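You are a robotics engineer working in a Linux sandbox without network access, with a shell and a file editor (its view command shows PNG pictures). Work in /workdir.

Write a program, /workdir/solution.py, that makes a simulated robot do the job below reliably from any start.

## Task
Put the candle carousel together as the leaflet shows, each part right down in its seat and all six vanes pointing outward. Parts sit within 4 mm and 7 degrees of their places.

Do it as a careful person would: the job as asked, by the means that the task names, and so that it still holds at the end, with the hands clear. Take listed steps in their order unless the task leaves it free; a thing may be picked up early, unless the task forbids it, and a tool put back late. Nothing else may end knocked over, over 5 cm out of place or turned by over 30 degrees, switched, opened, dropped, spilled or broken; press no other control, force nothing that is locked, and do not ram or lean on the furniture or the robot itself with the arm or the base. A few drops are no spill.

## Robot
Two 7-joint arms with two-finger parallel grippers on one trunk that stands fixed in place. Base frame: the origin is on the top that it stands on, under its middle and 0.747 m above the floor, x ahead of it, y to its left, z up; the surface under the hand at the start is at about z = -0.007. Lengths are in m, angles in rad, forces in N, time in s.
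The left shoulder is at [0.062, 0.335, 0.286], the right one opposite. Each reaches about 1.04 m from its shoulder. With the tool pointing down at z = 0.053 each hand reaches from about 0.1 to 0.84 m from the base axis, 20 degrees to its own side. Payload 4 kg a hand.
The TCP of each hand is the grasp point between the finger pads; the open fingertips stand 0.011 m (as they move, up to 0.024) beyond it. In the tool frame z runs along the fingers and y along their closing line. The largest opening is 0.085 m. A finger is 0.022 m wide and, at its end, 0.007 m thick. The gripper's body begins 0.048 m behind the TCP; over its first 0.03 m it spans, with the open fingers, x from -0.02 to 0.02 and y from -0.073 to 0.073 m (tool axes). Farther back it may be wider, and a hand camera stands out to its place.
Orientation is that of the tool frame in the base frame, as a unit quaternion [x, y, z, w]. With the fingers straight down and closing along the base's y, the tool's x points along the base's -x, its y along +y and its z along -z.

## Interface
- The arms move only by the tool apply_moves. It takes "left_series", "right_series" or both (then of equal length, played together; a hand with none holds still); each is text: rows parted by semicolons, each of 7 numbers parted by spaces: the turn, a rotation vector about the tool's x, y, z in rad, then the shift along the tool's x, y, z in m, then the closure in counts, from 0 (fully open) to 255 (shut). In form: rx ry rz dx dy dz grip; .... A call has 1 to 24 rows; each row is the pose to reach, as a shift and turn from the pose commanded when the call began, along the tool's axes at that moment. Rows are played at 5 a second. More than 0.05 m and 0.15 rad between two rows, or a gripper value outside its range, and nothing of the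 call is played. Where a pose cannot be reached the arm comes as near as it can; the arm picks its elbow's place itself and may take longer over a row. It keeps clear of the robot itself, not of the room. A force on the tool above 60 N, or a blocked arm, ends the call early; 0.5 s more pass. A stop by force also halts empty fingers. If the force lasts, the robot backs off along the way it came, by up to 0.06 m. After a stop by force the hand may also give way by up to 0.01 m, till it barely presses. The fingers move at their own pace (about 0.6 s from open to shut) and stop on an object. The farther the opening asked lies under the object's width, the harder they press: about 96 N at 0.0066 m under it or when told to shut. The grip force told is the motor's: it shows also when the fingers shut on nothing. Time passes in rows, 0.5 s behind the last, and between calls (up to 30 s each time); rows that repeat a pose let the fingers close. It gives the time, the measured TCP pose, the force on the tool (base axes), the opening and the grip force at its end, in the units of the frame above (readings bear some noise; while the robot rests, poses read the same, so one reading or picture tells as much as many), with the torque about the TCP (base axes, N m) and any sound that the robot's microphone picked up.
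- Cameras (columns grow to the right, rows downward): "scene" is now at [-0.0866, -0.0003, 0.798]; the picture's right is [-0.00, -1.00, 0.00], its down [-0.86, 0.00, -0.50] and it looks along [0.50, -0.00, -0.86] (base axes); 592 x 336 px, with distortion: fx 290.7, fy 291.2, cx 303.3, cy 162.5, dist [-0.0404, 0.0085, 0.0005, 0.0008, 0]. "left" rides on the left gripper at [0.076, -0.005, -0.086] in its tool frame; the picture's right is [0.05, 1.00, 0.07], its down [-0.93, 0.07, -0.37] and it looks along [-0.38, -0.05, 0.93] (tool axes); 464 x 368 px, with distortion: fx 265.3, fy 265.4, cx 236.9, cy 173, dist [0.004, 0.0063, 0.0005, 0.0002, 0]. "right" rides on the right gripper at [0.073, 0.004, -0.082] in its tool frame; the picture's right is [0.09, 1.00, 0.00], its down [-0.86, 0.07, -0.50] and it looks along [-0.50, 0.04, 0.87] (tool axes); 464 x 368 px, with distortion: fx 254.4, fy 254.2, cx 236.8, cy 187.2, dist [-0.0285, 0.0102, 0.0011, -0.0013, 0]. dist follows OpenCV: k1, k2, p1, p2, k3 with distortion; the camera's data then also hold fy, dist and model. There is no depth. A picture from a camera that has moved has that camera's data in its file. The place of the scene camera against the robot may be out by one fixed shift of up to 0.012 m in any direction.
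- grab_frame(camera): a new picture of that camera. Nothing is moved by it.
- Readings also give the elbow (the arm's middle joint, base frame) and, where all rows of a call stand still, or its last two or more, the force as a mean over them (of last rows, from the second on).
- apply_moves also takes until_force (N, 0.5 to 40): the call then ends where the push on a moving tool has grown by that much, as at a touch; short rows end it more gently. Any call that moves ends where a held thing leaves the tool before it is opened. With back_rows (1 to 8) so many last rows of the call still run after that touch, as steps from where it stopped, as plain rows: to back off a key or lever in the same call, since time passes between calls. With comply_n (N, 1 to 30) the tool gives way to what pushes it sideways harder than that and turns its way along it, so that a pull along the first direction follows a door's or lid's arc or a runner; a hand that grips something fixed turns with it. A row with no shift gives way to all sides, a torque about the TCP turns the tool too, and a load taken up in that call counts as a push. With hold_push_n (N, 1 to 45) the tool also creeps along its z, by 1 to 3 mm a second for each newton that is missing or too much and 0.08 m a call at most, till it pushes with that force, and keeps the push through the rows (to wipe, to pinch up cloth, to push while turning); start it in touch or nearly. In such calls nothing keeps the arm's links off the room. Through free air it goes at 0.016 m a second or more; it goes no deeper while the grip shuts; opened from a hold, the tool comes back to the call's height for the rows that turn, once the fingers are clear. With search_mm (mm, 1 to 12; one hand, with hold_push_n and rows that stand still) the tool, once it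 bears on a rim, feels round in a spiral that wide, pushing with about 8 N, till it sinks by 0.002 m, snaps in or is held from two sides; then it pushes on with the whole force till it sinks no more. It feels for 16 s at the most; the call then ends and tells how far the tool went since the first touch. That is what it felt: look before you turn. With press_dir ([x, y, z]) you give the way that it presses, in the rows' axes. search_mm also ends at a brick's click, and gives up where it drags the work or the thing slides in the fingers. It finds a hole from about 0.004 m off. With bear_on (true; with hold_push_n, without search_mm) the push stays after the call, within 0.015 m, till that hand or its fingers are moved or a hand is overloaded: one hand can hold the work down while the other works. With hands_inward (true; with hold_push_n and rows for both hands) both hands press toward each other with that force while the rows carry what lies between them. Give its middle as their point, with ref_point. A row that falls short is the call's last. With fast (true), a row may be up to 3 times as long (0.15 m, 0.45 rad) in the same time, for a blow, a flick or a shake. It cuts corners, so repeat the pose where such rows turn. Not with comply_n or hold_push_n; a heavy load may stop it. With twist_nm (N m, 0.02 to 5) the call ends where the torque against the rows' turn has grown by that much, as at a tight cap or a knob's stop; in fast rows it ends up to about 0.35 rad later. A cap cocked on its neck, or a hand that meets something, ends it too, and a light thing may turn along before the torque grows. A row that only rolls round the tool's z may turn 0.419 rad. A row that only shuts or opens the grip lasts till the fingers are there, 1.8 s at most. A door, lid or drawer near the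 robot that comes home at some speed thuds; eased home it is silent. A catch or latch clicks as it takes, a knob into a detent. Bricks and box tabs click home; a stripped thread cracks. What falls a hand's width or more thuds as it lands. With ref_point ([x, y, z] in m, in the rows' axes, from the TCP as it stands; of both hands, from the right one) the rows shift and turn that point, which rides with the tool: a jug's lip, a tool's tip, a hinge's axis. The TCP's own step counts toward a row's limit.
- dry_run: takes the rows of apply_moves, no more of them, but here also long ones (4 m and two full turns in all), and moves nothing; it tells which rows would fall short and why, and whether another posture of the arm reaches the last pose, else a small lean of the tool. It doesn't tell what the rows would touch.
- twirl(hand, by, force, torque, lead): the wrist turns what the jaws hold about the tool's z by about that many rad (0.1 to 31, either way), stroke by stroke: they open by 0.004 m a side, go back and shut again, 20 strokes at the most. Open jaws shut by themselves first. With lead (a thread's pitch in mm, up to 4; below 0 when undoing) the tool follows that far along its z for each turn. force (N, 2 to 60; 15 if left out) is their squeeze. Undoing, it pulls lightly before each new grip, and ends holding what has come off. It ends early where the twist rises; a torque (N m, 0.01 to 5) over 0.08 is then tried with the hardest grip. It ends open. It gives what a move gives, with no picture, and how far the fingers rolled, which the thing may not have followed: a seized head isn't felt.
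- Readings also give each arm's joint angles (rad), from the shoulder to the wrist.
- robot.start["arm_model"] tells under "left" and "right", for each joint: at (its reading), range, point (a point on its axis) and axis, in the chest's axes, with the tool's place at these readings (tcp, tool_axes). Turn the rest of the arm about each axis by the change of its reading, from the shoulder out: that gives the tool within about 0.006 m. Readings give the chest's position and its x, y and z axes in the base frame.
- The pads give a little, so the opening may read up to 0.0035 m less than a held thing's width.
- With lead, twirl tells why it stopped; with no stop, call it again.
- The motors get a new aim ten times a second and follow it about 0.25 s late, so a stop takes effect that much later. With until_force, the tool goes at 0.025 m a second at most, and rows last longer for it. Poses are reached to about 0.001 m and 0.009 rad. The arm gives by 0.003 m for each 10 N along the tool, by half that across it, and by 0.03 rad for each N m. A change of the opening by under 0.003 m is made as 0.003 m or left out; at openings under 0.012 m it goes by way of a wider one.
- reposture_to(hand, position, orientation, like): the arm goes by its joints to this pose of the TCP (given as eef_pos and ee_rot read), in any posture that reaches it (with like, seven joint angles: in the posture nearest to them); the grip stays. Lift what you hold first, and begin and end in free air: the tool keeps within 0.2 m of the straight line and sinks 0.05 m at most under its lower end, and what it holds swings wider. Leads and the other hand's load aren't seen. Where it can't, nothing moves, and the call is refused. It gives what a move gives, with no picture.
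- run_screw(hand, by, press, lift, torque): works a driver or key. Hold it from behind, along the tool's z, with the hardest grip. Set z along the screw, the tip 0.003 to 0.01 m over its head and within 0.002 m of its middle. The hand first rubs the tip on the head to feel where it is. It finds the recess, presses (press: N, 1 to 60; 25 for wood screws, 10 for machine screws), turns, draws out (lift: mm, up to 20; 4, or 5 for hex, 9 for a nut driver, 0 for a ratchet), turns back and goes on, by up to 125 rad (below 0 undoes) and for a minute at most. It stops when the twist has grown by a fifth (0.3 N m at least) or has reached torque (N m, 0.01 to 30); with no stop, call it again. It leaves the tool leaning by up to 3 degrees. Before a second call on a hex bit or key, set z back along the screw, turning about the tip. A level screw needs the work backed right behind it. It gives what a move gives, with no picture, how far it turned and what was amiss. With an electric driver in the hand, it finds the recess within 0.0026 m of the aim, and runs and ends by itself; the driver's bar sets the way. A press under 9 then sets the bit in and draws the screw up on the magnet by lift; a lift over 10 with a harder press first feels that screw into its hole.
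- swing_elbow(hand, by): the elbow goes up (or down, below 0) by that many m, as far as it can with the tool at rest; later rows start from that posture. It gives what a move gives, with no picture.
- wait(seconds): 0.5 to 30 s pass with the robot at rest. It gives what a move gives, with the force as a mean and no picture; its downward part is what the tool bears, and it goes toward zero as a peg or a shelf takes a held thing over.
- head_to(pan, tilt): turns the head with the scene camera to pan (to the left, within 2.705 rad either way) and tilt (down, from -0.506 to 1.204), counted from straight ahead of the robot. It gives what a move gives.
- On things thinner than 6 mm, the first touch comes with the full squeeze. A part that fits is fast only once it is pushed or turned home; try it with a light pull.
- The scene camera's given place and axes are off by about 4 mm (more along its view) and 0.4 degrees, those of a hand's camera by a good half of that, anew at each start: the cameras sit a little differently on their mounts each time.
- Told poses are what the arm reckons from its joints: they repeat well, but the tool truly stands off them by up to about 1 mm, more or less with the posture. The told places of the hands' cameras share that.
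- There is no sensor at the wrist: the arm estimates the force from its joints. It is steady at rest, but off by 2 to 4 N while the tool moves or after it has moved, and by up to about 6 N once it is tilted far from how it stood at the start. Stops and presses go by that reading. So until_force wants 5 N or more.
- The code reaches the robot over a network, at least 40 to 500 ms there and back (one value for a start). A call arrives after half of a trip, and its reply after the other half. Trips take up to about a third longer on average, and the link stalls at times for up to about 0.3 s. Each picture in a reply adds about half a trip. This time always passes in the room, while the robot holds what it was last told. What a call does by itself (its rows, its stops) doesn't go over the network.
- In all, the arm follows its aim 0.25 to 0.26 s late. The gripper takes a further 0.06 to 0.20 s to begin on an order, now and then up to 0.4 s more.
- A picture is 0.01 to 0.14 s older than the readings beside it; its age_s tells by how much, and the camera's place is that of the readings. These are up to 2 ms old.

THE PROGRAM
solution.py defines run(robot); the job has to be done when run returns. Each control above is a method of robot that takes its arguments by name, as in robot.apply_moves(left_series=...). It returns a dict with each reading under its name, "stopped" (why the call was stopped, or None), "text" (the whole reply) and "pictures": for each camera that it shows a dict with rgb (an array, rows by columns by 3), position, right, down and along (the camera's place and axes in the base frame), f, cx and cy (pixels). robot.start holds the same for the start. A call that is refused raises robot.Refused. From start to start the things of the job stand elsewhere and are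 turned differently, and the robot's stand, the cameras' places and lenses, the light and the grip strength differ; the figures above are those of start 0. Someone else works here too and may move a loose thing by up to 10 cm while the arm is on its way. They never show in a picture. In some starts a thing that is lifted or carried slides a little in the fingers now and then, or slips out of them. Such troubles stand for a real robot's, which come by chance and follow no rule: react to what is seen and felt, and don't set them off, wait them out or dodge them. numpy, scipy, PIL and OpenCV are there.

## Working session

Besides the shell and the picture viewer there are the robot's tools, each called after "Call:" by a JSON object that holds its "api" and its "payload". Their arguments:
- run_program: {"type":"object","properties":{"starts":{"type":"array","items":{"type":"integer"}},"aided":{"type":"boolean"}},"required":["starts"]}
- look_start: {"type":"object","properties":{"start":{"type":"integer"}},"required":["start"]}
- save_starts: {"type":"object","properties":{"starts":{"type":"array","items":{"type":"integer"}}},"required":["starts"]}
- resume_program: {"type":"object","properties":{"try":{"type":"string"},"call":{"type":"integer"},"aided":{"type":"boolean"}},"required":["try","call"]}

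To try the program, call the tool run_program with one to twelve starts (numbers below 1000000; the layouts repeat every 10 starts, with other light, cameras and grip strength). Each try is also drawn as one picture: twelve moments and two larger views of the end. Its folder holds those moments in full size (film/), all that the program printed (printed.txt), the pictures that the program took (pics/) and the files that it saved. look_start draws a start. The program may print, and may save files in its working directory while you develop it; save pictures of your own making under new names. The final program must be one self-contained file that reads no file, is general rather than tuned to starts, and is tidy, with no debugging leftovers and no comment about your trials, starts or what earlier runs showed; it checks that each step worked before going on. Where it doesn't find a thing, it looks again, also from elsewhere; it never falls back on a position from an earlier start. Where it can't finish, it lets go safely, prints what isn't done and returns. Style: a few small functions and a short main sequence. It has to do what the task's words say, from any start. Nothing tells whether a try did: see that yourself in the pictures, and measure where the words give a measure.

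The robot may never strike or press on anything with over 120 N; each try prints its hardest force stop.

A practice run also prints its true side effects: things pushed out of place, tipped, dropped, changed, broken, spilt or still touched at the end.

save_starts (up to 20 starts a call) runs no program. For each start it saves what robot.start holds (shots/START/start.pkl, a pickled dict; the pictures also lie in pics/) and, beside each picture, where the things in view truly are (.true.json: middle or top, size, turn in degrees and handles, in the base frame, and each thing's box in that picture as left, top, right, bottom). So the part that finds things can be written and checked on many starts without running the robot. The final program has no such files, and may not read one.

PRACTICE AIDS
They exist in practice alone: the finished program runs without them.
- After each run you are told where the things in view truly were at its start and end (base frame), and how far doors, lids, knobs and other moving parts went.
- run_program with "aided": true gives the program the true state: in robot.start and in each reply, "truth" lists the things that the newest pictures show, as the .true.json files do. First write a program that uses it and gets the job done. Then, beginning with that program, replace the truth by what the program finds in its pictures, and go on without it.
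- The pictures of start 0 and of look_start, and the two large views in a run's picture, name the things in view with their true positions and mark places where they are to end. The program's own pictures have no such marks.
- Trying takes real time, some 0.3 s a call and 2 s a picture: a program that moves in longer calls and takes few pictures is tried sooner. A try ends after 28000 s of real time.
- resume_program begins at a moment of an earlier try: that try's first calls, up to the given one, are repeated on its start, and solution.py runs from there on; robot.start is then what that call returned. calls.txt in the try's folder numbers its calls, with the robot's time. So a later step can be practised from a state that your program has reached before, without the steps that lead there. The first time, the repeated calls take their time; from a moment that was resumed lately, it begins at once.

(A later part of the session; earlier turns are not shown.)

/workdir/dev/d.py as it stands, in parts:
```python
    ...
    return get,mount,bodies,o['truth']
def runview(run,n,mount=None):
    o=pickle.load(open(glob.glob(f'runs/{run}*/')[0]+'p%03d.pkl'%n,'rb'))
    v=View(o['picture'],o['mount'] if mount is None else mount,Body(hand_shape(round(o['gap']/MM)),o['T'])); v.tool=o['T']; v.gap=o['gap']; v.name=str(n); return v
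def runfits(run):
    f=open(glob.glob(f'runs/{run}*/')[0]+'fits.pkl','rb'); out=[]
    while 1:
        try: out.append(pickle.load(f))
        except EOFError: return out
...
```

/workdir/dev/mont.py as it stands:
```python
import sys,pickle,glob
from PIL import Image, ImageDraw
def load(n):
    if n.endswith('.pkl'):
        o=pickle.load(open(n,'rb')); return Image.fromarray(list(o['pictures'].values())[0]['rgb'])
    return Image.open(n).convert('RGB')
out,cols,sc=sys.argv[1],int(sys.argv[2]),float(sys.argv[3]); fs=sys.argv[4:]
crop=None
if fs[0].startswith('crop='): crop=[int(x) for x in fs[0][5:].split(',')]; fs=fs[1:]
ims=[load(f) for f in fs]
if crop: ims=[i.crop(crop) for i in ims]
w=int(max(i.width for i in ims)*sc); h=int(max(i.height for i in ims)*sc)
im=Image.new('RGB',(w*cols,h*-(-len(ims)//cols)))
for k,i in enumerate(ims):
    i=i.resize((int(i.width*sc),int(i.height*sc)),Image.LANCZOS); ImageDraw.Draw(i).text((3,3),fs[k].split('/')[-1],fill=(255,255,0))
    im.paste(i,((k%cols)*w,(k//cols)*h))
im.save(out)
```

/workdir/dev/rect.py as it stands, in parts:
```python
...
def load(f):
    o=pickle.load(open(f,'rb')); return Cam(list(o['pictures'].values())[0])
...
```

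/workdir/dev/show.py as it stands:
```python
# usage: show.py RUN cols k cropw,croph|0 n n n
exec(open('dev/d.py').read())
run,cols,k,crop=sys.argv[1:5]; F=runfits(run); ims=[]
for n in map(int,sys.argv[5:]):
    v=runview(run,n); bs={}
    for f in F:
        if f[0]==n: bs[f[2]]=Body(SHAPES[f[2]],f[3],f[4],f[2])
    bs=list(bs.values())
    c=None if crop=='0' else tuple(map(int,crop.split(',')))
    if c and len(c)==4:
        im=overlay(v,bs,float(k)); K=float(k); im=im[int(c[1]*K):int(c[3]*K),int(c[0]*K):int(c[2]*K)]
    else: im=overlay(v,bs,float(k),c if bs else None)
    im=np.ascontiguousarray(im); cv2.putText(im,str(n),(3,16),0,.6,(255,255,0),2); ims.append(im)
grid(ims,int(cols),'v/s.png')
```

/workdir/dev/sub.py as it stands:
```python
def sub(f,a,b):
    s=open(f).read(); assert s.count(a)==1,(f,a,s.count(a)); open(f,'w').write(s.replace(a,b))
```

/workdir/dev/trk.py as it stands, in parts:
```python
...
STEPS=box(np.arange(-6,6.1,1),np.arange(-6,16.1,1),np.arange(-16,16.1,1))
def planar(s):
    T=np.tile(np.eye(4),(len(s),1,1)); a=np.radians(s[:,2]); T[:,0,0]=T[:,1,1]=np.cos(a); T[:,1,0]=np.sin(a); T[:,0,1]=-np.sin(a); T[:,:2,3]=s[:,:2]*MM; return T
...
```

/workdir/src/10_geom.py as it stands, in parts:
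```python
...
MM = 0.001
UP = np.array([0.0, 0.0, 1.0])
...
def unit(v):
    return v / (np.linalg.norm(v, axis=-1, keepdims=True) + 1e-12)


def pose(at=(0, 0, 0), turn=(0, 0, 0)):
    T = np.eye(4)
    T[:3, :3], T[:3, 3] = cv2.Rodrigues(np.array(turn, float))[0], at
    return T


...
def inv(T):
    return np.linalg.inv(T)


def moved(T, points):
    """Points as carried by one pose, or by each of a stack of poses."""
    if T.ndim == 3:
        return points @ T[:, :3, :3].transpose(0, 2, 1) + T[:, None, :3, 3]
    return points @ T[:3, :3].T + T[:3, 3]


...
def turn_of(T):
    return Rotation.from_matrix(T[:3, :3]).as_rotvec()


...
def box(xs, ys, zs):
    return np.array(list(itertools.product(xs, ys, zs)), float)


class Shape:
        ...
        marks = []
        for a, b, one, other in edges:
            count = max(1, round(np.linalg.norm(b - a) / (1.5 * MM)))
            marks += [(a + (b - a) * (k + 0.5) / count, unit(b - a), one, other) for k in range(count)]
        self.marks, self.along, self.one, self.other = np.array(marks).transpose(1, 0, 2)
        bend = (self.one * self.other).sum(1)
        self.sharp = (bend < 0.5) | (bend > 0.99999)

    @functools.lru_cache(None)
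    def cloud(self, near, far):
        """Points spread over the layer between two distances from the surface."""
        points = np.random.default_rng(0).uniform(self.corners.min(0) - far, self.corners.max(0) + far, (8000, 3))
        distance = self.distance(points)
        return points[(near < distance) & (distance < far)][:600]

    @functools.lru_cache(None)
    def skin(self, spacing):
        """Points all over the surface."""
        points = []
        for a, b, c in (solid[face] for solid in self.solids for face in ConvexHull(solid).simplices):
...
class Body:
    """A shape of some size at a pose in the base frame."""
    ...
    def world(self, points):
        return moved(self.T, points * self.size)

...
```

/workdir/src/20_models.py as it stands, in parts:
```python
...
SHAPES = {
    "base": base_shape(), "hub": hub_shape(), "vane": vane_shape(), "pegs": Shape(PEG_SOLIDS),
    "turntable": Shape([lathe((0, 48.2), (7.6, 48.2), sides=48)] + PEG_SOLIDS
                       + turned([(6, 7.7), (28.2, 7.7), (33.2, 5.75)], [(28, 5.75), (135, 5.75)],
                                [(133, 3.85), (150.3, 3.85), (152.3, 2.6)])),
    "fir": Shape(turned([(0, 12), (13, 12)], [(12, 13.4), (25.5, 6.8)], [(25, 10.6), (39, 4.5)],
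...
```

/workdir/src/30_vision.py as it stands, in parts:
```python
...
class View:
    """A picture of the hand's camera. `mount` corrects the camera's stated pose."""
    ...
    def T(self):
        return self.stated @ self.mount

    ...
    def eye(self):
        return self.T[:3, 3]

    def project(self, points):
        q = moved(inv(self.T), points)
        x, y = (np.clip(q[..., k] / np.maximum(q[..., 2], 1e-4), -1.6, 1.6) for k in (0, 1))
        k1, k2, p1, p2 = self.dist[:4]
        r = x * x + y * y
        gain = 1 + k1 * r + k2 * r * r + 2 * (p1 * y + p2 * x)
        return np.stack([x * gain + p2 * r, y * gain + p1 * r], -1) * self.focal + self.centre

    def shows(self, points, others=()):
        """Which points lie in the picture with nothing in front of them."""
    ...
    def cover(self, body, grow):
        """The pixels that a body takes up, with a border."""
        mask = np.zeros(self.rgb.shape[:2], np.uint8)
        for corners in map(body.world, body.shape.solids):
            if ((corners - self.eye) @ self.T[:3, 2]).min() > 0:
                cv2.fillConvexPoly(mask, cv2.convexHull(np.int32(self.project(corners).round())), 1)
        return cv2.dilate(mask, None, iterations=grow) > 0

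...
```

View /workdir/v/m.png

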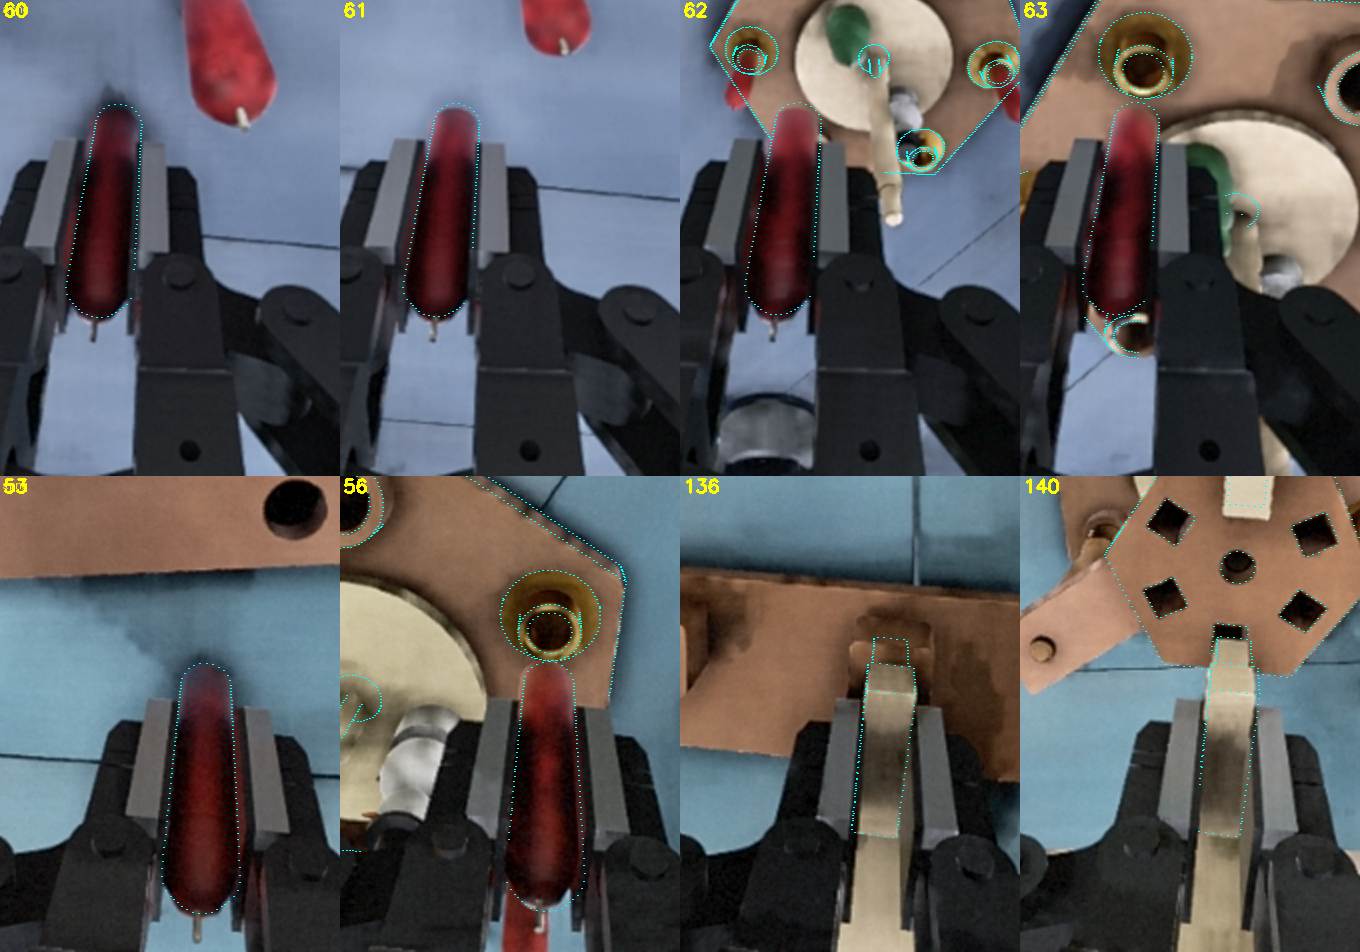

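```bash
cd /workdir && cat > dev/trk2.py <<'EOF'
exec(open('dev/trk.py').read().split('for d in sorted')[0])
def grain(v):
    g=np.log(np.float32(v.rgb).sum(2)+30)
    return np.tanh((cv2.GaussianBlur(g,(0,0),.8)-cv2.GaussianBlur(g,(0,0),2.5))/.02)
def track(ref,body,view):
    pts=body.world(body.shape.skin(1.0*MM)); pts=pts[ref.shows(pts,[body])]
    uv=ref.project(pts); idx=np.unique(np.round(uv/2),axis=0,return_index=True)[1]; idx=idx[::1+len(idx)//700]; pts,uv=pts[idx],uv[idx]
    t=cv2.remap(grain(ref),np.float32(uv[None]),None,cv2.INTER_LINEAR)[0]; t=unit(t-t.mean()); G=grain(view)
    carry=view.hand.T@inv(ref.hand.T); pts=moved(carry,pts); H=view.hand.T
    axes=H@pose(UP*.012); y=H[:3,1]; down=unit(-UP+y*y[2]); axes[:3,:3]=np.c_[np.cross(down,y),down,y]
    def score(s):
        uv=view.project(moved(axes@planar(s)@inv(axes),pts))
        e=cv2.remap(G,np.float32(uv),None,cv2.INTER_LINEAR)
        return unit(e-e.mean(1,keepdims=True))@t-abs(s)@[.01,.003,.01]
    s=STEPS; best=s[score(s).argmax()]
    s=best+box(*[np.linspace(-1,1,11)]*3); sc=score(s); best=s[sc.argmax()]
    return best,sc.max(),score(box(*[[-.4,0,.4]]*2,[0])).max()
exec('for d in sorted'+open('dev/trk.py').read().split('for d in sorted')[1])
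EOF
export OMP_NUM_THREADS=1 OPENBLAS_NUM_THREADS=1; (python dev/trk2.py 010_start40 010_start41 010_start42 010_start43 010_start44 009_start37 009_start35 > /tmp/a.txt 2>&1 & python dev/trk2.py 010_start45 010_start46 010_start48 009_start36 009_start38 > /tmp/b.txt 2>&1; wait); cat /tmp/a.txt /tmp/b.txt | sed 's/np.float64//g' | cut -c1-900
```

```text
# 009_start35 ok 7 [((0.4), 'fir', 50), ((0.49), 'fir', 42), ((0.52), 'fir', 34)] 0.8s
# 009_start37 |cand58 [0.  0.2 2.8] 0.48>0.52 |cand59 [0.4 1.6 3.2] 0.46>0.50 |cand66 [ 0.2 -6.  -1.4] 0.14>0.23 |beam89 [1.  0.4 2. ] 0.28>0.32 |beam91 [ 1.  -0.2  0.2] 0.20>0.23 |hub98 [4.  2.6 0. ] 0.29>0.35 |vane115 [-2.8 -3.8  0. ] 0.23>0.28 |vane122 [-1.4 -4.   1.6] 0.29>0.31 |vane131 [ 0.2 -2.   0.2] 0.42>0.47 |vane138 [ 2.2 -1.   1.6] 0.38>0.46 |vane139 [ 0.  -2.   1.8] 0.44>0.50 ok 40 [((0.2), 'snow', 34), ((0.2), 'vane', 114), ((0.24), 'snow', 33)] 0.5s
# 010_start40 |turn19 [ 0.  -1.   0.4] 0.68>0.72 |cand44 [-1.6 -2.2 -2.2] 0.60>0.63 |cand45 [-2. -2.  0.] 0.59>0.61 |cand61 [3.2 3.  0. ] 0.66>0.76 |cand62 [2.8 2.8 0. ] 0.66>0.70 |cand63 [5.6 5.8 0. ] 0.43>0.58 |cand64 [4.2 3.4 0. ] 0.52>0.60 |cand72 [4.2 3.4 0.4] 0.51>0.59 |cand73 [3.  2.8 1.2] 0.64>0.67 |post83 [0.  0.4 1.2] 0.55>0.57 |post90 [-0.2 -0.4 -1.2] 0.49>0.53 |post91 [ 0.2 -1.8 -2.6] 0.51>0.61 |post92 [ 0.  -1.6 -2.6] 0.58>0.65 ok 31 [((0.4), 'beam', 100), ((0.41), 'beam', 99), ((0.43), 'beam', 101)] 0.8s
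# 010_start41 |turn26 [-2.2  0.6 -0.4] 0.38>0.40 |turn27 [ 0. -1.  1.] 0.49>0.56 |cand56 [ 2.2  0.  -3. ] 0.69>0.73 |cand81 [-2.2 -4.4 -0.2] 0.34>0.38 |post91 [ 2.2  0.  -2.4] 0.45>0.48 |post92 [ 2.   0.  -2.4] 0.40>0.46 |post101 [ 3.4  2.  -1. ] 0.41>0.44 ok 37 [((0.29), 'beam', 108), ((0.3), 'beam', 109), ((0.36), 'snow', 46)] 0.6s
# 010_start42 |cand44 [ 0.2 -0.4 -1.2] 0.59>0.62 |cand53 [2.  1.4 0. ] 0.62>0.65 |cand54 [6.  4.2 0. ] 0.47>0.56 |cand55 [ 4.2  2.4 -1.6] 0.49>0.52 |post79 [-0.4 -0.8 -0.6] 0.84>0.86 |post81 [0.  0.8 2.4] 0.41>0.43 |post82 [-0.6 -0.4  2.2] 0.36>0.43 |beam98 [ 1.4 -0.6  0.6] 0.17>0.25 |beam99 [1.8 0.6 0. ] 0.21>0.26 |beam100 [ 0.6 -1.2  1. ] 0.25>0.32 ok 34 [((0.38), 'hub', 109), ((0.41), 'hub', 108), ((0.43), 'beam', 97)] 0.7s
# 010_start43 |turn49 [ 1.4 -0.4  0. ] 0.26>0.28 ok 5 [((0.3), 'turn', 41), ((0.32), 'turn', 25), ((0.33), 'turn', 33)] 0.7s
# 010_start44 |fir27 [0.6 1.4 0. ] 0.32>0.36 |fir28 [2.4 1.8 0. ] 0.13>0.17 |snow43 [2.  4.6 1.4] 0.51>0.57 |snow45 [0.6 1.4 0. ] 0.42>0.44 |snow46 [1.2 3.6 1. ] 0.35>0.42 |cand62 [ 0.   1.2 -2.2] 0.59>0.61 |cand64 [ 0.4  2.2 -0.4] 0.55>0.57 |cand71 [-1.2  0.   0.2] 0.67>0.69 |post88 [1.4 2.  0.4] 0.65>0.67 |post91 [0.  0.  0.4] 0.50>0.52 |post98 [-1.2 -1.8 -1.2] 0.41>0.43 |beam107 [-1.  -0.8 -0.8] 0.16>0.19 ok 32 [((0.19), 'beam', 108), ((0.23), 'beam', 109), ((0.37), 'fir', 26)] 0.9s
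# 009_start36 |turn17 [-1.  -2.4 -0.2] 0.49>0.55 |fir25 [-0.4 -1.2  0. ] 0.34>0.37 |fir28 [-1.  -1.6 -3.2] 0.37>0.39 |cand69 [-0.6 -0.8 -1.2] 0.75>0.78 |cand70 [ 3.6  2.8 -0.6] 0.58>0.61 |cand71 [0.4 0.4 1. ] 0.63>0.65 |cand79 [-0.2 -2.  -2.8] 0.41>0.45 |cand87 [2.6 3.4 2. ] 0.55>0.58 |cand88 [-1.8 -1.8  0. ] 0.54>0.56 |cand90 [-0.8 -1.   1.2] 0.55>0.58 |post102 [ 0.  -4.8  0. ] 0.30>0.43 |post104 [ 1.  -6.  -1.4] 0.26>0.38 |post115 [ 1.6 -2.  -0.4] 0.32>0.47 |post117 [ 1.8 -4.2  0. ] 0.34>0.45 |post119 [ 1.4 -7.   0. ] 0.25>0.32 |beam127 [ 0.6  1.4 -0.8] 0.20>0.24 |vane143 [ 0.  -2.6  3. ] 0.39>0.44 |vane144 [-0.2 -2.   2.2] 0.33>0.36 |vane168 [-1.6  0.4 -2.6] 0.34>0.38 |vane182 [-2.4 -5.   0. ] 0.35>0.41 |vane191 [ 0.  -2.4 -0.4] 0.32>0.40 |vane199 [-0.4 -3.6  2.2] 0.37>0.41 ok 42 [((0.24), 'beam', 128), ((0.34), 'snow', 36), ((0.34), 'snow', 37)] 0.5s
# 009_start38 |cand42 [0.4 3.6 0. ] 0.53>0.59 |cand67 [ 0.  -1.6  0. ] 0.58>0.60 |post74 [1.4 1.  0.4] 0.77>0.79 |post78 [ 0.  -0.8  1.2] 0.42>0.45 |post80 [0.  1.4 4.2] 0.36>0.44 |post82 [ 1.2 -0.6  0. ] 0.38>0.43 |post91 [ 0.6 -3.  -4. ] 0.36>0.39 |post95 [ 1.8  0.  -2.2] 0.34>0.42 |vane120 [-1.2 -1.   0. ] 0.71>0.73 |vane129 [-2.6 -0.4 -1.2] 0.31>0.36 |vane137 [-2.8 -5.8  3.4] 0.41>0.44 |vane138 [ 0.  -1.6  1.8] 0.47>0.50 ok 37 [((0.27), 'beam', 103), ((0.32), 'fir', 26), ((0.35), 'beam', 104)] 0.4s
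# 010_start45 |turn18 [0.  4.  0.6] 0.28>0.46 |turn19 [-0.2  2.4  0.8] 0.24>0.48 |turn21 [0.  2.  0.8] 0.26>0.49 |turn22 [0.  5.  0.4] 0.22>0.49 |cand60 [-1.  -0.4 -2. ] 0.52>0.56 |cand69 [ 1.4 -1.   0. ] 0.55>0.58 |cand70 [ 0.  -1.2  0.8] 0.58>0.60 |cand71 [ 0.  -1.8 -0.2] 0.50>0.53 |cand78 [-3.  -1.6  0.2] 0.39>0.43 |cand79 [-4.8  0.6  0. ] 0.34>0.43 |cand80 [-5.6  0.2  0.2] 0.37>0.44 |post88 [ 0.  -0.2  0.8] 0.52>0.55 |post89 [-0.6  1.   2.6] 0.49>0.55 |post97 [0.8 0.2 0.8] 0.42>0.44 |post98 [0.6 0.  0.8] 0.40>0.43 |beam105 [ 0.   3.2 -0.4] 0.14>0.20 |beam106 [-0.4  5.   0. ] 0.15>0.21 |beam107 [-0.2  5.6 -1. ] 0.14>0.21 |beam109 [0.2 5.8 0. ] 0.05>0.15 |beam110 [-1.   4.2  0. ] 0.11>0.24 |beam124 [-1.  -2.6 -0.4] 0.22>0.25 ok 31 [((0.23), 'beam', 125), ((0.25), 'beam', 126), ((0.36), 'snow', 42)] 0.5s
# 010_start46 |fir26 [-0.6 16.4  0. ] 0.06>0.10 |fir27 [0.2 2.2 0. ] 0.04>0.12 |snow38 [-0.8 -1.   0. ] 0.23>0.25 |cand45 [4.6 5.4 1.6] 0.55>0.62 |cand46 [3.4 3.4 0. ] 0.53>0.58 |cand54 [1.4 1.2 0. ] 0.77>0.80 |cand55 [0.  2.  0.8] 0.59>0.67 |cand56 [4.2 4.8 0. ] 0.40>0.57 |cand57 [ 0.   0.6 -2.4] 0.62>0.67 |cand73 [-0.6 -0.4 -1.4] 0.78>0.80 |cand75 [ 0.  -1.2  0. ] 0.62>0.65 |post85 [-1.   0.   1.8] 0.40>0.43 |post92 [ 1.6  1.2 -0.2] 0.41>0.45 |post93 [0.6 2.4 2.8] 0.36>0.40 |post94 [0.2 1.  2.6] 0.37>0.42 ok 53 [((0.08), 'fir', 28), ((0.13), 'fir', 25), ((0.13), 'snow', 37)] 0.3s
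# 010_start48 |fir25 [ 0. -1.  0.] 0.48>0.56 |fir27 [ 0.  -1.2  0. ] 0.26>0.38 |snow35 [0.6 1.  0.6] 0.75>0.78 |snow36 [-0.8 -1.   0.2] 0.50>0.53 |cand46 [-0.4  1.6  1.4] 0.43>0.46 |cand55 [0.  2.6 0. ] 0.58>0.64 |cand56 [0.2 2.2 0.8] 0.53>0.64 |cand63 [0.2 1.  0. ] 0.73>0.76 |post81 [2.6 0.2 0.8] 0.34>0.44 |post82 [ 1.2 -1.   0.6] 0.36>0.42 |post90 [3.4 5.  0.8] 0.33>0.39 |post92 [ 0.  -0.4  1.2] 0.31>0.35 |hub109 [ 0.8  0.6 -0.2] 0.45>0.47 ok 31 [((0.33), 'beam', 99), ((0.33), 'fir', 26), ((0.35), 'fir', 28)] 0.5s
```

```bash
cd /workdir && cat > /tmp/t.py <<'EOF'
exec(open('dev/d.py').read())
for run,ns in (('010_start46',range(51,60)),('010_start48',range(78,85)),('010_start40',range(59,66))):
    v=runview(run,1); C=inv(v.tool)@v.stated
    for n in ns:
        v=runview(run,n); E=inv(v.tool)@v.stated@inv(C); o=pickle.load(open(f'runs/{run}/p%03d.pkl'%n,'rb'))
        print(run,n,(E[:3,3]/MM).round(1),np.degrees(turn_of(E)).round(2),o['picture'].get('age_s'))
print(o['picture'].keys())
print(pickle.load(open(glob.glob('runs/006_start20/*.pkl')[0],'rb')).keys())
EOF
python /tmp/t.py
```

```text
010_start46 51 [ 0.1 -0.1  0.1] [0.21 0.04 0.11] 0.101
010_start46 52 [ 1.  -0.5 -0.1] [0.18 0.13 0.03] 0.112
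010_start46 53 [ 0.1 -0.3  0.2] [0.11 0.   0.04] 0.091
010_start46 54 [ 0.2 -0.5  0.1] [0.12 0.   0.04] 0.093
010_start46 55 [ 0.4 -0.4  0.2] [0.13 0.04 0.07] 0.088
010_start46 56 [-0.4 -0.9  0.2] [ 0.15 -0.05  0.08] 0.09
010_start46 57 [ 0.5 -0.4 -0.2] [0.15 0.03 0.09] 0.096
010_start46 58 [ 0.1 -0.1  0.3] [ 0.15 -0.07  0.09] 0.113
010_start46 59 [ 0.2 -0.5 -0. ] [0.1  0.02 0.11] 0.084
010_start48 78 [0.1 0.4 0.1] [-0.04 -0.05  0.1 ] 0.099
010_start48 79 [ 0.3  0.4 -0.1] [-0.08 -0.2  -0.  ] 0.093
010_start48 80 [0.4 0.3 0. ] [-0.08 -0.17 -0.01] 0.096
010_start48 81 [ 0.2 -0.2 -0.2] [-0.14 -0.19 -0.02] 0.099
010_start48 82 [ 0.4 -0.1 -0.4] [-0.13 -0.21  0.06] 0.075
010_start48 83 [ 0.2  0.1 -0.5] [-0.15 -0.15 -0.01] 0.077
010_start48 84 [ 0.1  0.3 -0.1] [-0.08 -0.16  0.12] 0.096
010_start40 59 [ 0.2 -0.4  0.3] [ 0.06 -0.01  0.02] 0.022
010_start40 60 [ 0.4 -0.8  0.4] [ 0.08  0.01 -0.  ] 0.029
010_start40 61 [ 0.3 -0.2  0.4] [0.08 0.05 0.02] 0.025
010_start40 62 [ 0.3 -0.6 -0.1] [ 0.14 -0.04  0.01] 0.045
010_start40 63 [ 0.2 -0.1 -0.1] [ 0.09 -0.01 -0.03] 0.048
010_start40 64 [ 0.4 -0.3 -0.2] [ 0.09 -0.01 -0.01] 0.048
010_start40 65 [ 0.3 -0.4 -0.1] [ 0.07 -0.04 -0.02] 0.048
dict_keys(['position', 'right', 'down', 'along', 'f', 'cx', 'cy', 'fy', 'dist', 'model', 'age_s', 'rgb'])
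dict_keys(['stopped', 'text', 'taken', 'truth', 'pictures'])
```

```bash
cd /workdir && python - <<'EOF'
exec(open('dev/sub.py').read())
sub('dev/d.py',"v.tool=o['T']; v.gap","v.hand.T=v.stated@inv(camof(run)); v.tool=o['T']; v.gap")
sub('dev/d.py',"def runview(","""@functools.lru_cache(None)
def camof(run):
    o=pickle.load(open(glob.glob(f'runs/{run}*/')[0]+'p001.pkl','rb')); return inv(o['T'])@View(o['picture'],np.eye(4),None).stated
def runview(""")
EOF
export OMP_NUM_THREADS=1 OPENBLAS_NUM_THREADS=1; (python dev/trk.py 010 009_start37 > /tmp/a.txt 2>&1 & python dev/trk2.py 010 009_start37 > /tmp/b.txt 2>&1; wait); cat /tmp/a.txt /tmp/b.txt | sed 's/np.float64//g' | cut -c1-700
```

```text
# 009_start37 |cand50 [1.2 1.2 0. ] 0.85>0.88 |post75 [0.  0.2 0.4] 0.82>0.84 |vane123 [0.4 1.  3.6] 0.93>0.96 ok 48 [((0.72), 'post', 82), ((0.77), 'snow', 34), ((0.78), 'vane', 130)] 0.1s
# 010_start40 ok 44 [((0.79), 'post', 81), ((0.8), 'beam', 101), ((0.8), 'cand', 63)] 0.4s
# 010_start41 ok 44 [((0.76), 'post', 91), ((0.79), 'post', 92), ((0.81), 'cand', 80)] 0.2s
# 010_start42 ok 44 [((0.72), 'post', 81), ((0.75), 'post', 91), ((0.76), 'beam', 100)] 0.3s
# 010_start43 ok 6 [((0.92), 'turn', 17), ((0.92), 'turn', 49), ((0.93), 'turn', 33)] 0.3s
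# 010_start44 ok 44 [((0.75), 'cand', 64), ((0.75), 'post', 90), ((0.75), 'post', 91)] 0.2s
# 010_start45 |turn18 [-0.4  4.2  0. ] 0.60>0.93 |turn19 [-0.2  4.6  0. ] 0.57>0.95 |turn21 [0.2 2.8 0.6] 0.58>0.92 |turn22 [0.  3.4 0.4] 0.57>0.95 |beam105 [ 0.   5.6 -0.4] 0.48>0.82 |beam106 [0.  5.2 0. ] 0.47>0.83 |beam107 [ 0.   5.2 -0.2] 0.48>0.83 |beam109 [0.2 6.2 0.2] 0.52>0.83 |beam110 [-0.2  5.4  0. ] 0.47>0.80 ok 43 [((0.8), 'snow', 42), ((0.83), 'post', 89), ((0.86), 'post', 97)] 0.2s
# 010_start46 |fir27 [1.2 0.6 0.6] 0.65>0.71 |fir28 [1.  0.6 0.6] 0.61>0.69 |cand55 [-0.2  1.2 -0.4] 0.77>0.86 |cand56 [ 0.   1.6 -0.2] 0.74>0.81 |cand57 [-0.6  1.2 -1.2] 0.76>0.83 |cand66 [0.2 1.2 0. ] 0.78>0.81 |cand67 [0.4 2.  0. ] 0.82>0.85 ok 61 [((0.69), 'post', 83), ((0.77), 'post', 84), ((0.81), 'post', 94)] 0.1s
# 010_start48 |cand55 [0.  1.4 0. ] 0.82>0.86 |cand56 [0.  2.6 0. ] 0.84>0.88 |post81 [ 0.2 -2.   0. ] 0.76>0.81 |post82 [-0.4 -1.2 -1. ] 0.81>0.86 |post83 [ 0.  -3.6  0.4] 0.80>0.86 ok 39 [((0.79), 'beam', 101), ((0.8), 'post', 92), ((0.82), 'beam', 99)] 0.2s
# 009_start37 |cand50 [-0.2  1.4  1.2] 0.54>0.59 |cand51 [0.  1.4 4. ] 0.51>0.55 |cand58 [0.2 0.4 2.6] 0.50>0.53 |cand59 [0.  0.8 2.2] 0.49>0.52 |cand66 [-1.8  2.2  0.4] 0.24>0.30 |cand67 [ 0.  -0.2  4.4] 0.32>0.34 |beam91 [-0.2 -1.4  0.6] 0.25>0.29 |hub98 [1.6 1.4 2. ] 0.31>0.35 |vane123 [ 1.2 -2.   0. ] 0.34>0.38 |vane138 [3.  0.  2.2] 0.36>0.45 |vane139 [ 0.4 -0.2  1.4] 0.47>0.49 ok 40 [((0.2), 'vane', 114), ((0.26), 'snow', 33), ((0.27), 'snow', 34)] 0.5s
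# 010_start40 |turn19 [ 0.8 -0.8  0.6] 0.68>0.70 |cand62 [ 1.4  1.8 -0.2] 0.74>0.76 |cand63 [ 1.6  1.6 -1.2] 0.71>0.74 |post90 [ 0.6  0.4 -1. ] 0.55>0.58 |post91 [ 1.   0.  -2.2] 0.55>0.64 |post92 [ 1.   0.  -2.2] 0.59>0.65 ok 38 [((0.35), 'beam', 101), ((0.41), 'beam', 100), ((0.42), 'beam', 99)] 0.5s
# 010_start41 |turn25 [ 0.  -0.4  0.4] 0.58>0.60 |turn26 [ 0.  -1.4  0.6] 0.55>0.60 |cand56 [ 1.6 -0.2 -3.2] 0.71>0.75 |cand81 [-2.8 -1.6  2.2] 0.41>0.43 |post91 [ 1.6  0.  -2.2] 0.46>0.49 |post92 [ 1.2 -0.4 -2.6] 0.43>0.49 ok 38 [((0.32), 'beam', 109), ((0.33), 'beam', 108), ((0.39), 'snow', 45)] 0.9s
# 010_start42 |cand44 [ 0.6  0.  -1. ] 0.60>0.62 |cand53 [ 1.8  1.4 -0.2] 0.62>0.65 |cand54 [2.8 2.2 0. ] 0.57>0.61 |cand55 [0.  2.  5.4] 0.51>0.54 |post81 [-0.2  1.2  2.4] 0.44>0.46 |post82 [0.  1.2 2.4] 0.40>0.47 ok 38 [((0.19), 'beam', 98), ((0.21), 'beam', 99), ((0.26), 'beam', 100)] 0.6s
# 010_start43 ok 6 [((0.29), 'turn', 49), ((0.34), 'turn', 33), ((0.34), 'turn', 41)] 0.9s
# 010_start44 |cand62 [ 1.2  2.8 -1. ] 0.57>0.60 |cand64 [ 0.6  2.6 -0.4] 0.54>0.57 ok 42 [((0.18), 'beam', 107), ((0.21), 'beam', 108), ((0.24), 'beam', 109)] 0.6s
# 010_start45 |turn17 [-0.2 -1.6  0.4] 0.46>0.49 |turn18 [-0.8  3.6  0. ] 0.28>0.49 |turn19 [0.  2.2 0.8] 0.24>0.50 |turn21 [-0.4  3.   0.4] 0.24>0.51 |turn22 [0.  2.4 0.8] 0.25>0.53 |fir32 [-1.8 -0.8  0. ] 0.41>0.43 |cand60 [ 1.   2.4 -2.4] 0.64>0.66 |cand62 [0.2 1.8 2.6] 0.60>0.65 |cand71 [ 0.  -1.8 -0.6] 0.49>0.53 |post88 [-0.2  0.2  0.8] 0.53>0.56 |post89 [0.  1.4 2.8] 0.52>0.58 |post97 [0.  0.  0.8] 0.41>0.43 |beam105 [-0.6  4.   0.8] 0.16>0.25 |beam106 [-0.8  4.   0. ] 0.15>0.24 |beam107 [-0.4  4.8 -0.6] 0.15>0.21 |beam109 [-0.6  3.8  2. ] 0.10>0.15 |beam110 [-0.8  4.   0. ] 0.13>0.23 ok 35 [((0.23), 'beam', 126), ((0.24), 'beam',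 124), ((0.27), 'beam', 125)] 0.5s
# 010_start46 |turn18 [ 0. -1.  0.] 0.61>0.63 |turn19 [-0.2 -1.4  0. ] 0.54>0.57 |fir25 [ 0.  11.8  0. ] 0.08>0.14 |fir27 [1.8 2.8 0. ] 0.05>0.13 |fir28 [0.4 1.8 0. ] 0.05>0.10 |cand46 [1.6 1.4 0.2] 0.61>0.63 |cand48 [0.8 1.4 3. ] 0.54>0.56 |cand55 [ 0.   0.2 -3.6] 0.61>0.66 |cand56 [ 0.   0.8 -3.2] 0.63>0.67 |cand57 [ 0.   0.8 -3.4] 0.61>0.67 |cand66 [ 0.   0.8 -0.6] 0.63>0.65 |post84 [0.  0.4 1. ] 0.46>0.51 |post85 [0.  0.6 1. ] 0.39>0.43 |post93 [0.  1.  1.8] 0.38>0.44 |post94 [0.  0.8 2. ] 0.33>0.41 ok 53 [((0.11), 'fir', 26), ((0.13), 'snow', 37), ((0.22), 'snow', 36)] 0.4s
# 010_start48 |cand55 [0. 3. 0.] 0.62>0.69 |cand56 [0.  2.2 0.6] 0.57>0.69 |post81 [ 0.6 -1.  -0.2] 0.48>0.54 |post82 [ 0. -2.  0.] 0.44>0.48 |post83 [ 0.  -2.2  0.2] 0.35>0.40 ok 39 [((0.29), 'beam', 99), ((0.33), 'beam', 100), ((0.33), 'beam', 101)] 0.5s
```

```bash
cd /workdir && cat > dev/stats.py <<'EOF'
import sys,glob,re,collections,numpy as np
S=collections.defaultdict(list)
for d in sorted(sum([glob.glob(f'runs/{a}*/') for a in sys.argv[1:]],[])):
    for l in open(d+'printed.txt'):
        m=re.match(r'  p(\d+) (approach|carrier|seated|in hand|final) (\w+) q (\S+) (\S+)',l)
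        if m: S[m[2],m[3]].append((float(m[4]),float(m[5]),d.split('start')[1][:-1]+':'+m[1]))
for k,v in sorted(S.items()):
    a=sorted(v); b=sorted(v,key=lambda x:x[1])
    print(*k,len(v),'sup',*['%.2f(%s)'%(x[0],x[2]) for x in a[:2]],'med %.2f'%a[len(a)//2][0],'| like',*['%.2f(%s)'%(x[1],x[2]) for x in b[:2]],'med %.2f'%b[len(a)//2][1])
EOF
python dev/stats.py 010 | grep -v "in hand"; grep -h "^found" runs/010_start4[0268]/printed.txt | sed -E 's/\[ *-?[0-9]+\. +-?[0-9]+\. +-?[0-9]+\.\]//g' | sort | awk '{k=$2; if(c[k]++<7) print}' | cut -c1-110 | grep -E "vane|leaflet|fir|rack"
```

```text
approach beam 18 sup 0.47(46:98) 0.76(42:95) med 0.85 | like -0.06(46:98) 0.58(46:106) med 0.74
approach candle 56 sup 0.51(45:66) 0.54(44:77) med 0.67 | like 0.18(48:50) 0.21(48:59) med 0.52
approach fir 14 sup 0.35(46:23) 0.37(46:22) med 0.42 | like 0.61(48:22) 0.62(42:22) med 0.67
approach hub 14 sup 0.65(42:104) 0.68(42:105) med 0.80 | like 0.54(48:105) 0.61(45:130) med 0.67
approach post 28 sup 0.34(44:85) 0.35(48:77) med 0.41 | like 0.61(42:85) 0.62(42:76) med 0.68
approach snowman 16 sup 0.39(41:41) 0.39(45:37) med 0.45 | like 0.16(48:32) 0.31(48:33) med 0.56
approach turntable 17 sup 0.03(41:13) 0.61(40:14) med 0.66 | like -0.23(41:13) 0.52(43:14) med 0.71
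approach vane 12 sup 0.58(46:162) 0.60(46:170) med 0.64 | like 0.65(46:144) 0.65(46:161) med 0.68
carrier base 239 sup 0.00(43:17) 0.00(43:25) med 0.58 | like 0.00(43:17) 0.00(43:25) med 0.58
carrier hub 19 sup 0.11(40:114) 0.13(48:113) med 0.64 | like 0.00(40:114) 0.00(41:123) med 0.00
carrier turntable 49 sup 0.54(42:36) 0.57(40:36) med 0.70 | like 0.00(40:21) 0.00(40:27) med 0.00
seated beam 7 sup 0.59(42:102) 0.60(40:103) med 0.66 | like 0.11(41:112) 0.12(42:102) med 0.16
seated candle 28 sup 0.39(42:48) 0.44(48:58) med 0.58 | like -0.27(48:49) -0.26(48:67) med 0.35
seated fir 7 sup 0.29(48:31) 0.33(40:30) med 0.36 | like -0.07(41:39) 0.13(44:30) med 0.19
seated hub 1 sup 0.74(46:124) med 0.74 | like 0.31(46:124) med 0.31
seated post 14 sup 0.27(42:84) 0.31(40:85) med 0.36 | like -0.37(46:87) -0.34(40:85) med -0.30
seated snowman 7 sup 0.36(46:41) 0.40(45:46) med 0.45 | like -0.06(44:48) -0.02(45:46) med 0.01
seated turntable 7 sup 0.59(42:21) 0.62(46:21) med 0.67 | like 0.53(40:21) 0.53(41:29) med 0.58
seated vane 6 sup 0.40(46:133) 0.52(46:160) med 0.54 | like 0.52(46:169) 0.57(46:142) med 0.61
found fir [0.66 0.29]
found fir [0.66 0.34] [0.07 0.07]
found fir [0.68 0.42] [-0.09  0.  ]
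found fir [0.69 0.31] [-0.06  0.08]
found leaflet [0.51 0.18] [0.11 0.02]
found leaflet [0.52 0.06]
found leaflet [0.54 0.11] [0.26 0.1 ]
found leaflet [0.54 0.12] [0.26 0.1 ]
found leaflet [0.56 0.12] [0.23 0.51]
found leaflet [0.56 0.15] [0.45 0.15]
found leaflet [0.56 0.24]
found rack [0.59 0.31]
found rack [0.61 0.33]
found rack [0.61 0.35]
found rack [0.62 0.35]
found rack [0.64 0.32]
found rack [0.64 0.33]
found rack [0.66 0.39]
found vane [0.78 0.56] [0.67 0.55] [0.65 0.58] [0.64 0.55] [0.62 0.5 ] [0.53 0.49] [0.57 0.25]
found vane [0.78 0.57] [0.65 0.58] [0.67 0.54] [0.63 0.55] [0.61 0.52] [0.52 0.51] [0.58 0.26]
found vane [0.78 0.58] [0.65 0.55] [0.64 0.56] [0.64 0.56] [0.62 0.54] [0.54 0.51] [0.59 0.19]
found vane [0.78 0.58] [0.65 0.57] [0.65 0.57] [0.65 0.57] [0.62 0.51] [0.51 0.48] [0.52 0.15]
found vane [0.79 0.57] [0.65 0.57] [0.65 0.55] [0.66 0.54] [0.63 0.51] [0.55 0.51] [0.54 0.23]
found vane [0.79 0.58] [0.79 0.49] [0.76 0.51] [0.75 0.53] [0.77 0.5 ] [0.67 0.52] [0.35 0.15]
found vane [0.79 0.6 ] [0.75 0.52] [0.77 0.48] [0.77 0.48] [0.76 0.49] [0.67 0.51] [0.58 0.16]
```

```bash
cd /workdir && python dev/show.py 010_start48 3 1.0 0 32 50 49 && cp v/s.png v/a.png; python dev/show.py 010_start46 3 1.0 0 98 169 178 && python dev/mont.py v/m.png 1 1 v/a.png v/s.png; grep "^found" runs/010_start48/printed.txt | cut -c1-200; cat > /tmp/t.py <<'EOF'
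exec(open('dev/d.py').read())
for d in sorted(glob.glob('runs/009*/')+glob.glob('runs/010*/')):
    run=d[5:-1]
    if not os.path.exists(d+'fits.pkl'): continue
    out={}
    for f in runfits(run):
        if f[1]=='approach' and f[2] in('candle','snowman','post'):
            view=runview(run,f[0])
            logs = np.log(np.float32(view.rgb) + 10) @ np.float32([[1, 0, 1 / 15], [-1, -1, 1 / 15], [0, 1, 1 / 15]])
            g=np.median(logs[ndimage.binary_erosion(view.cover(view.hand, 0), iterations=8)], 0)
            m=ndimage.binary_erosion(view.cover(Body(SHAPES[f[2]],f[3],f[4]),0),iterations=1)
            out.setdefault(f[2],[]).append(np.median(logs[m],0)-g); out.setdefault('g',[]).append(g)
    print(run,*[f'{k[:4]}{np.median(v,0).round(2)}' for k,v in sorted(out.items())])
EOF
python /tmp/t.py
```

```text
found leaflet [ 395. -399.   -7.][0.6  0.15]
found turntable [185. -70.  -9.][0.85 0.6 ] [ 727. -242.   40.][0.22 0.09]
found vane [ 611. -289.   15.][0.83 0.62] [ 574. -329.   15.][0.82 0.61] [ 686. -209.   15.][0.81 0.62] [ 649. -249.   15.][0.81 0.59] [ 537. -370.   15.][0.76 0.57] [ 800. -231.    7.][0.68 0.64] [ 7
found rack [ 630. -269.   -9.][0.78 0.5 ]
found beam [474.  35. -10.][0.73 0.75]
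found hub [619. -76. -10.][0.75 0.71]
found candle [297. 125. -10.][0.37 0.63] [340.  91. -11.][0.33 0.64] [238. 170. -10.][0.3  0.67] [190. 115. -10.][0.23 0.65]
found post [274.  47. -10.][0.61 0.49] [187.  53. -10.][0.59 0.46] [ 708. -703.   -9.][0.35 0.23]
found fir [106. 251.  -9.][0.66 0.29]
found snowman [237. 110.  -9.][0.75 0.52] [ 180. -358.   -9.][0.22 0.15]
found leaflet [ 389. -403.   -7.][0.6  0.29] [ 419. -379.  -10.][0.47 0.04]
found vane [ 611. -289.   15.][0.83 0.61] [ 574. -329.   15.][0.82 0.61] [ 686. -209.   14.][0.81 0.62] [ 649. -249.   15.][0.81 0.59] [ 537. -370.   14.][0.76 0.56] [ 800. -230.    7.][0.66 0.65] [ 5
found rack [ 615. -285.  -10.][0.59 0.31]
found leaflet [ 390. -402.   -6.][0.61 0.28] [ 415. -388.  -11.][0.51 0.11]
found vane [ 611. -289.   15.][0.83 0.62] [ 574. -329.   15.][0.81 0.64] [ 686. -210.   15.][0.81 0.63] [ 649. -249.   15.][0.81 0.6 ] [ 537. -370.   15.][0.76 0.56] [ 800. -231.    7.][0.7  0.65] [ 6
found rack [ 626. -272.   -8.][0.77 0.43]
found leaflet [ 405. -403.   -6.][0.58 0.1 ]
found vane [ 611. -289.   15.][0.83 0.63] [ 686. -209.   14.][0.81 0.63] [ 574. -329.   15.][0.82 0.61] [ 649. -249.   15.][0.81 0.58] [ 537. -369.   15.][0.77 0.54] [ 800. -231.    7.][0.67 0.64] [ 6
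found rack [ 629. -269.   -9.][0.75 0.49]
found leaflet [ 443. -402.  -12.][0.52 0.06]
found vane [ 611. -289.   15.][0.84 0.6 ] [ 686. -209.   15.][0.81 0.63] [ 574. -329.   15.][0.82 0.59] [ 649. -249.   15.][0.81 0.57] [ 537. -369.   15.][0.75 0.55] [ 800. -231.    7.][0.66 0.64] [ 6
found rack [ 664. -258.   -8.][0.64 0.33]
009_start33 cand[1.12 0.23 0.12] g[-0.08  0.06  0.67] post[ 0.35 -0.26  0.17] snow[-0.02  0.    0.31]
009_start35
009_start36 cand[1.14 0.17 0.12] g[-0.08  0.07  0.67] post[ 0.37 -0.23  0.17] snow[-0.    0.01  0.31]
009_start37 cand[1.54 0.49 0.14] g[-0.03  0.07  0.67] post[ 0.42 -0.37  0.18] snow[ 0.05 -0.02  0.24]
009_start38 cand[1.2  0.29 0.15] g[-0.05  0.08  0.63] post[ 0.36 -0.27  0.16] snow[ 0.   -0.02  0.12]
010_start40 cand[1.08 0.15 0.12] g[-0.05  0.08  0.7 ] post[ 0.32 -0.42  0.16] snow[0.01 0.   0.16]
010_start41 cand[1.   0.23 0.12] g[-0.04 -0.03  0.68] post[ 0.4  -0.25  0.15] snow[ 0.   -0.06  0.3 ]
010_start42 cand[1.08 0.25 0.13] g[-0.07  0.04  0.68] post[ 0.4  -0.52  0.16] snow[ 0.01 -0.01  0.11]
010_start43
010_start44 cand[1.32 0.23 0.12] g[-0.03  0.02  0.66] post[ 0.41 -0.26  0.19] snow[ 0.02 -0.02  0.25]
010_start45 cand[0.99 0.18 0.14] g[-0.05  0.01  0.65] post[ 0.32 -0.46  0.17] snow[-0.   -0.03  0.3 ]
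010_start46 cand[ 1.07 -0.01  0.11] g[0.   0.   0.66] post[ 0.37 -0.41  0.16] snow[-0.01 -0.03  0.28]
010_start48 cand[ 0.87 -0.3   0.1 ] g[-0.01  0.    0.67] post[ 0.34 -0.27  0.12] snow[ 0.02 -0.03  0.04]
```

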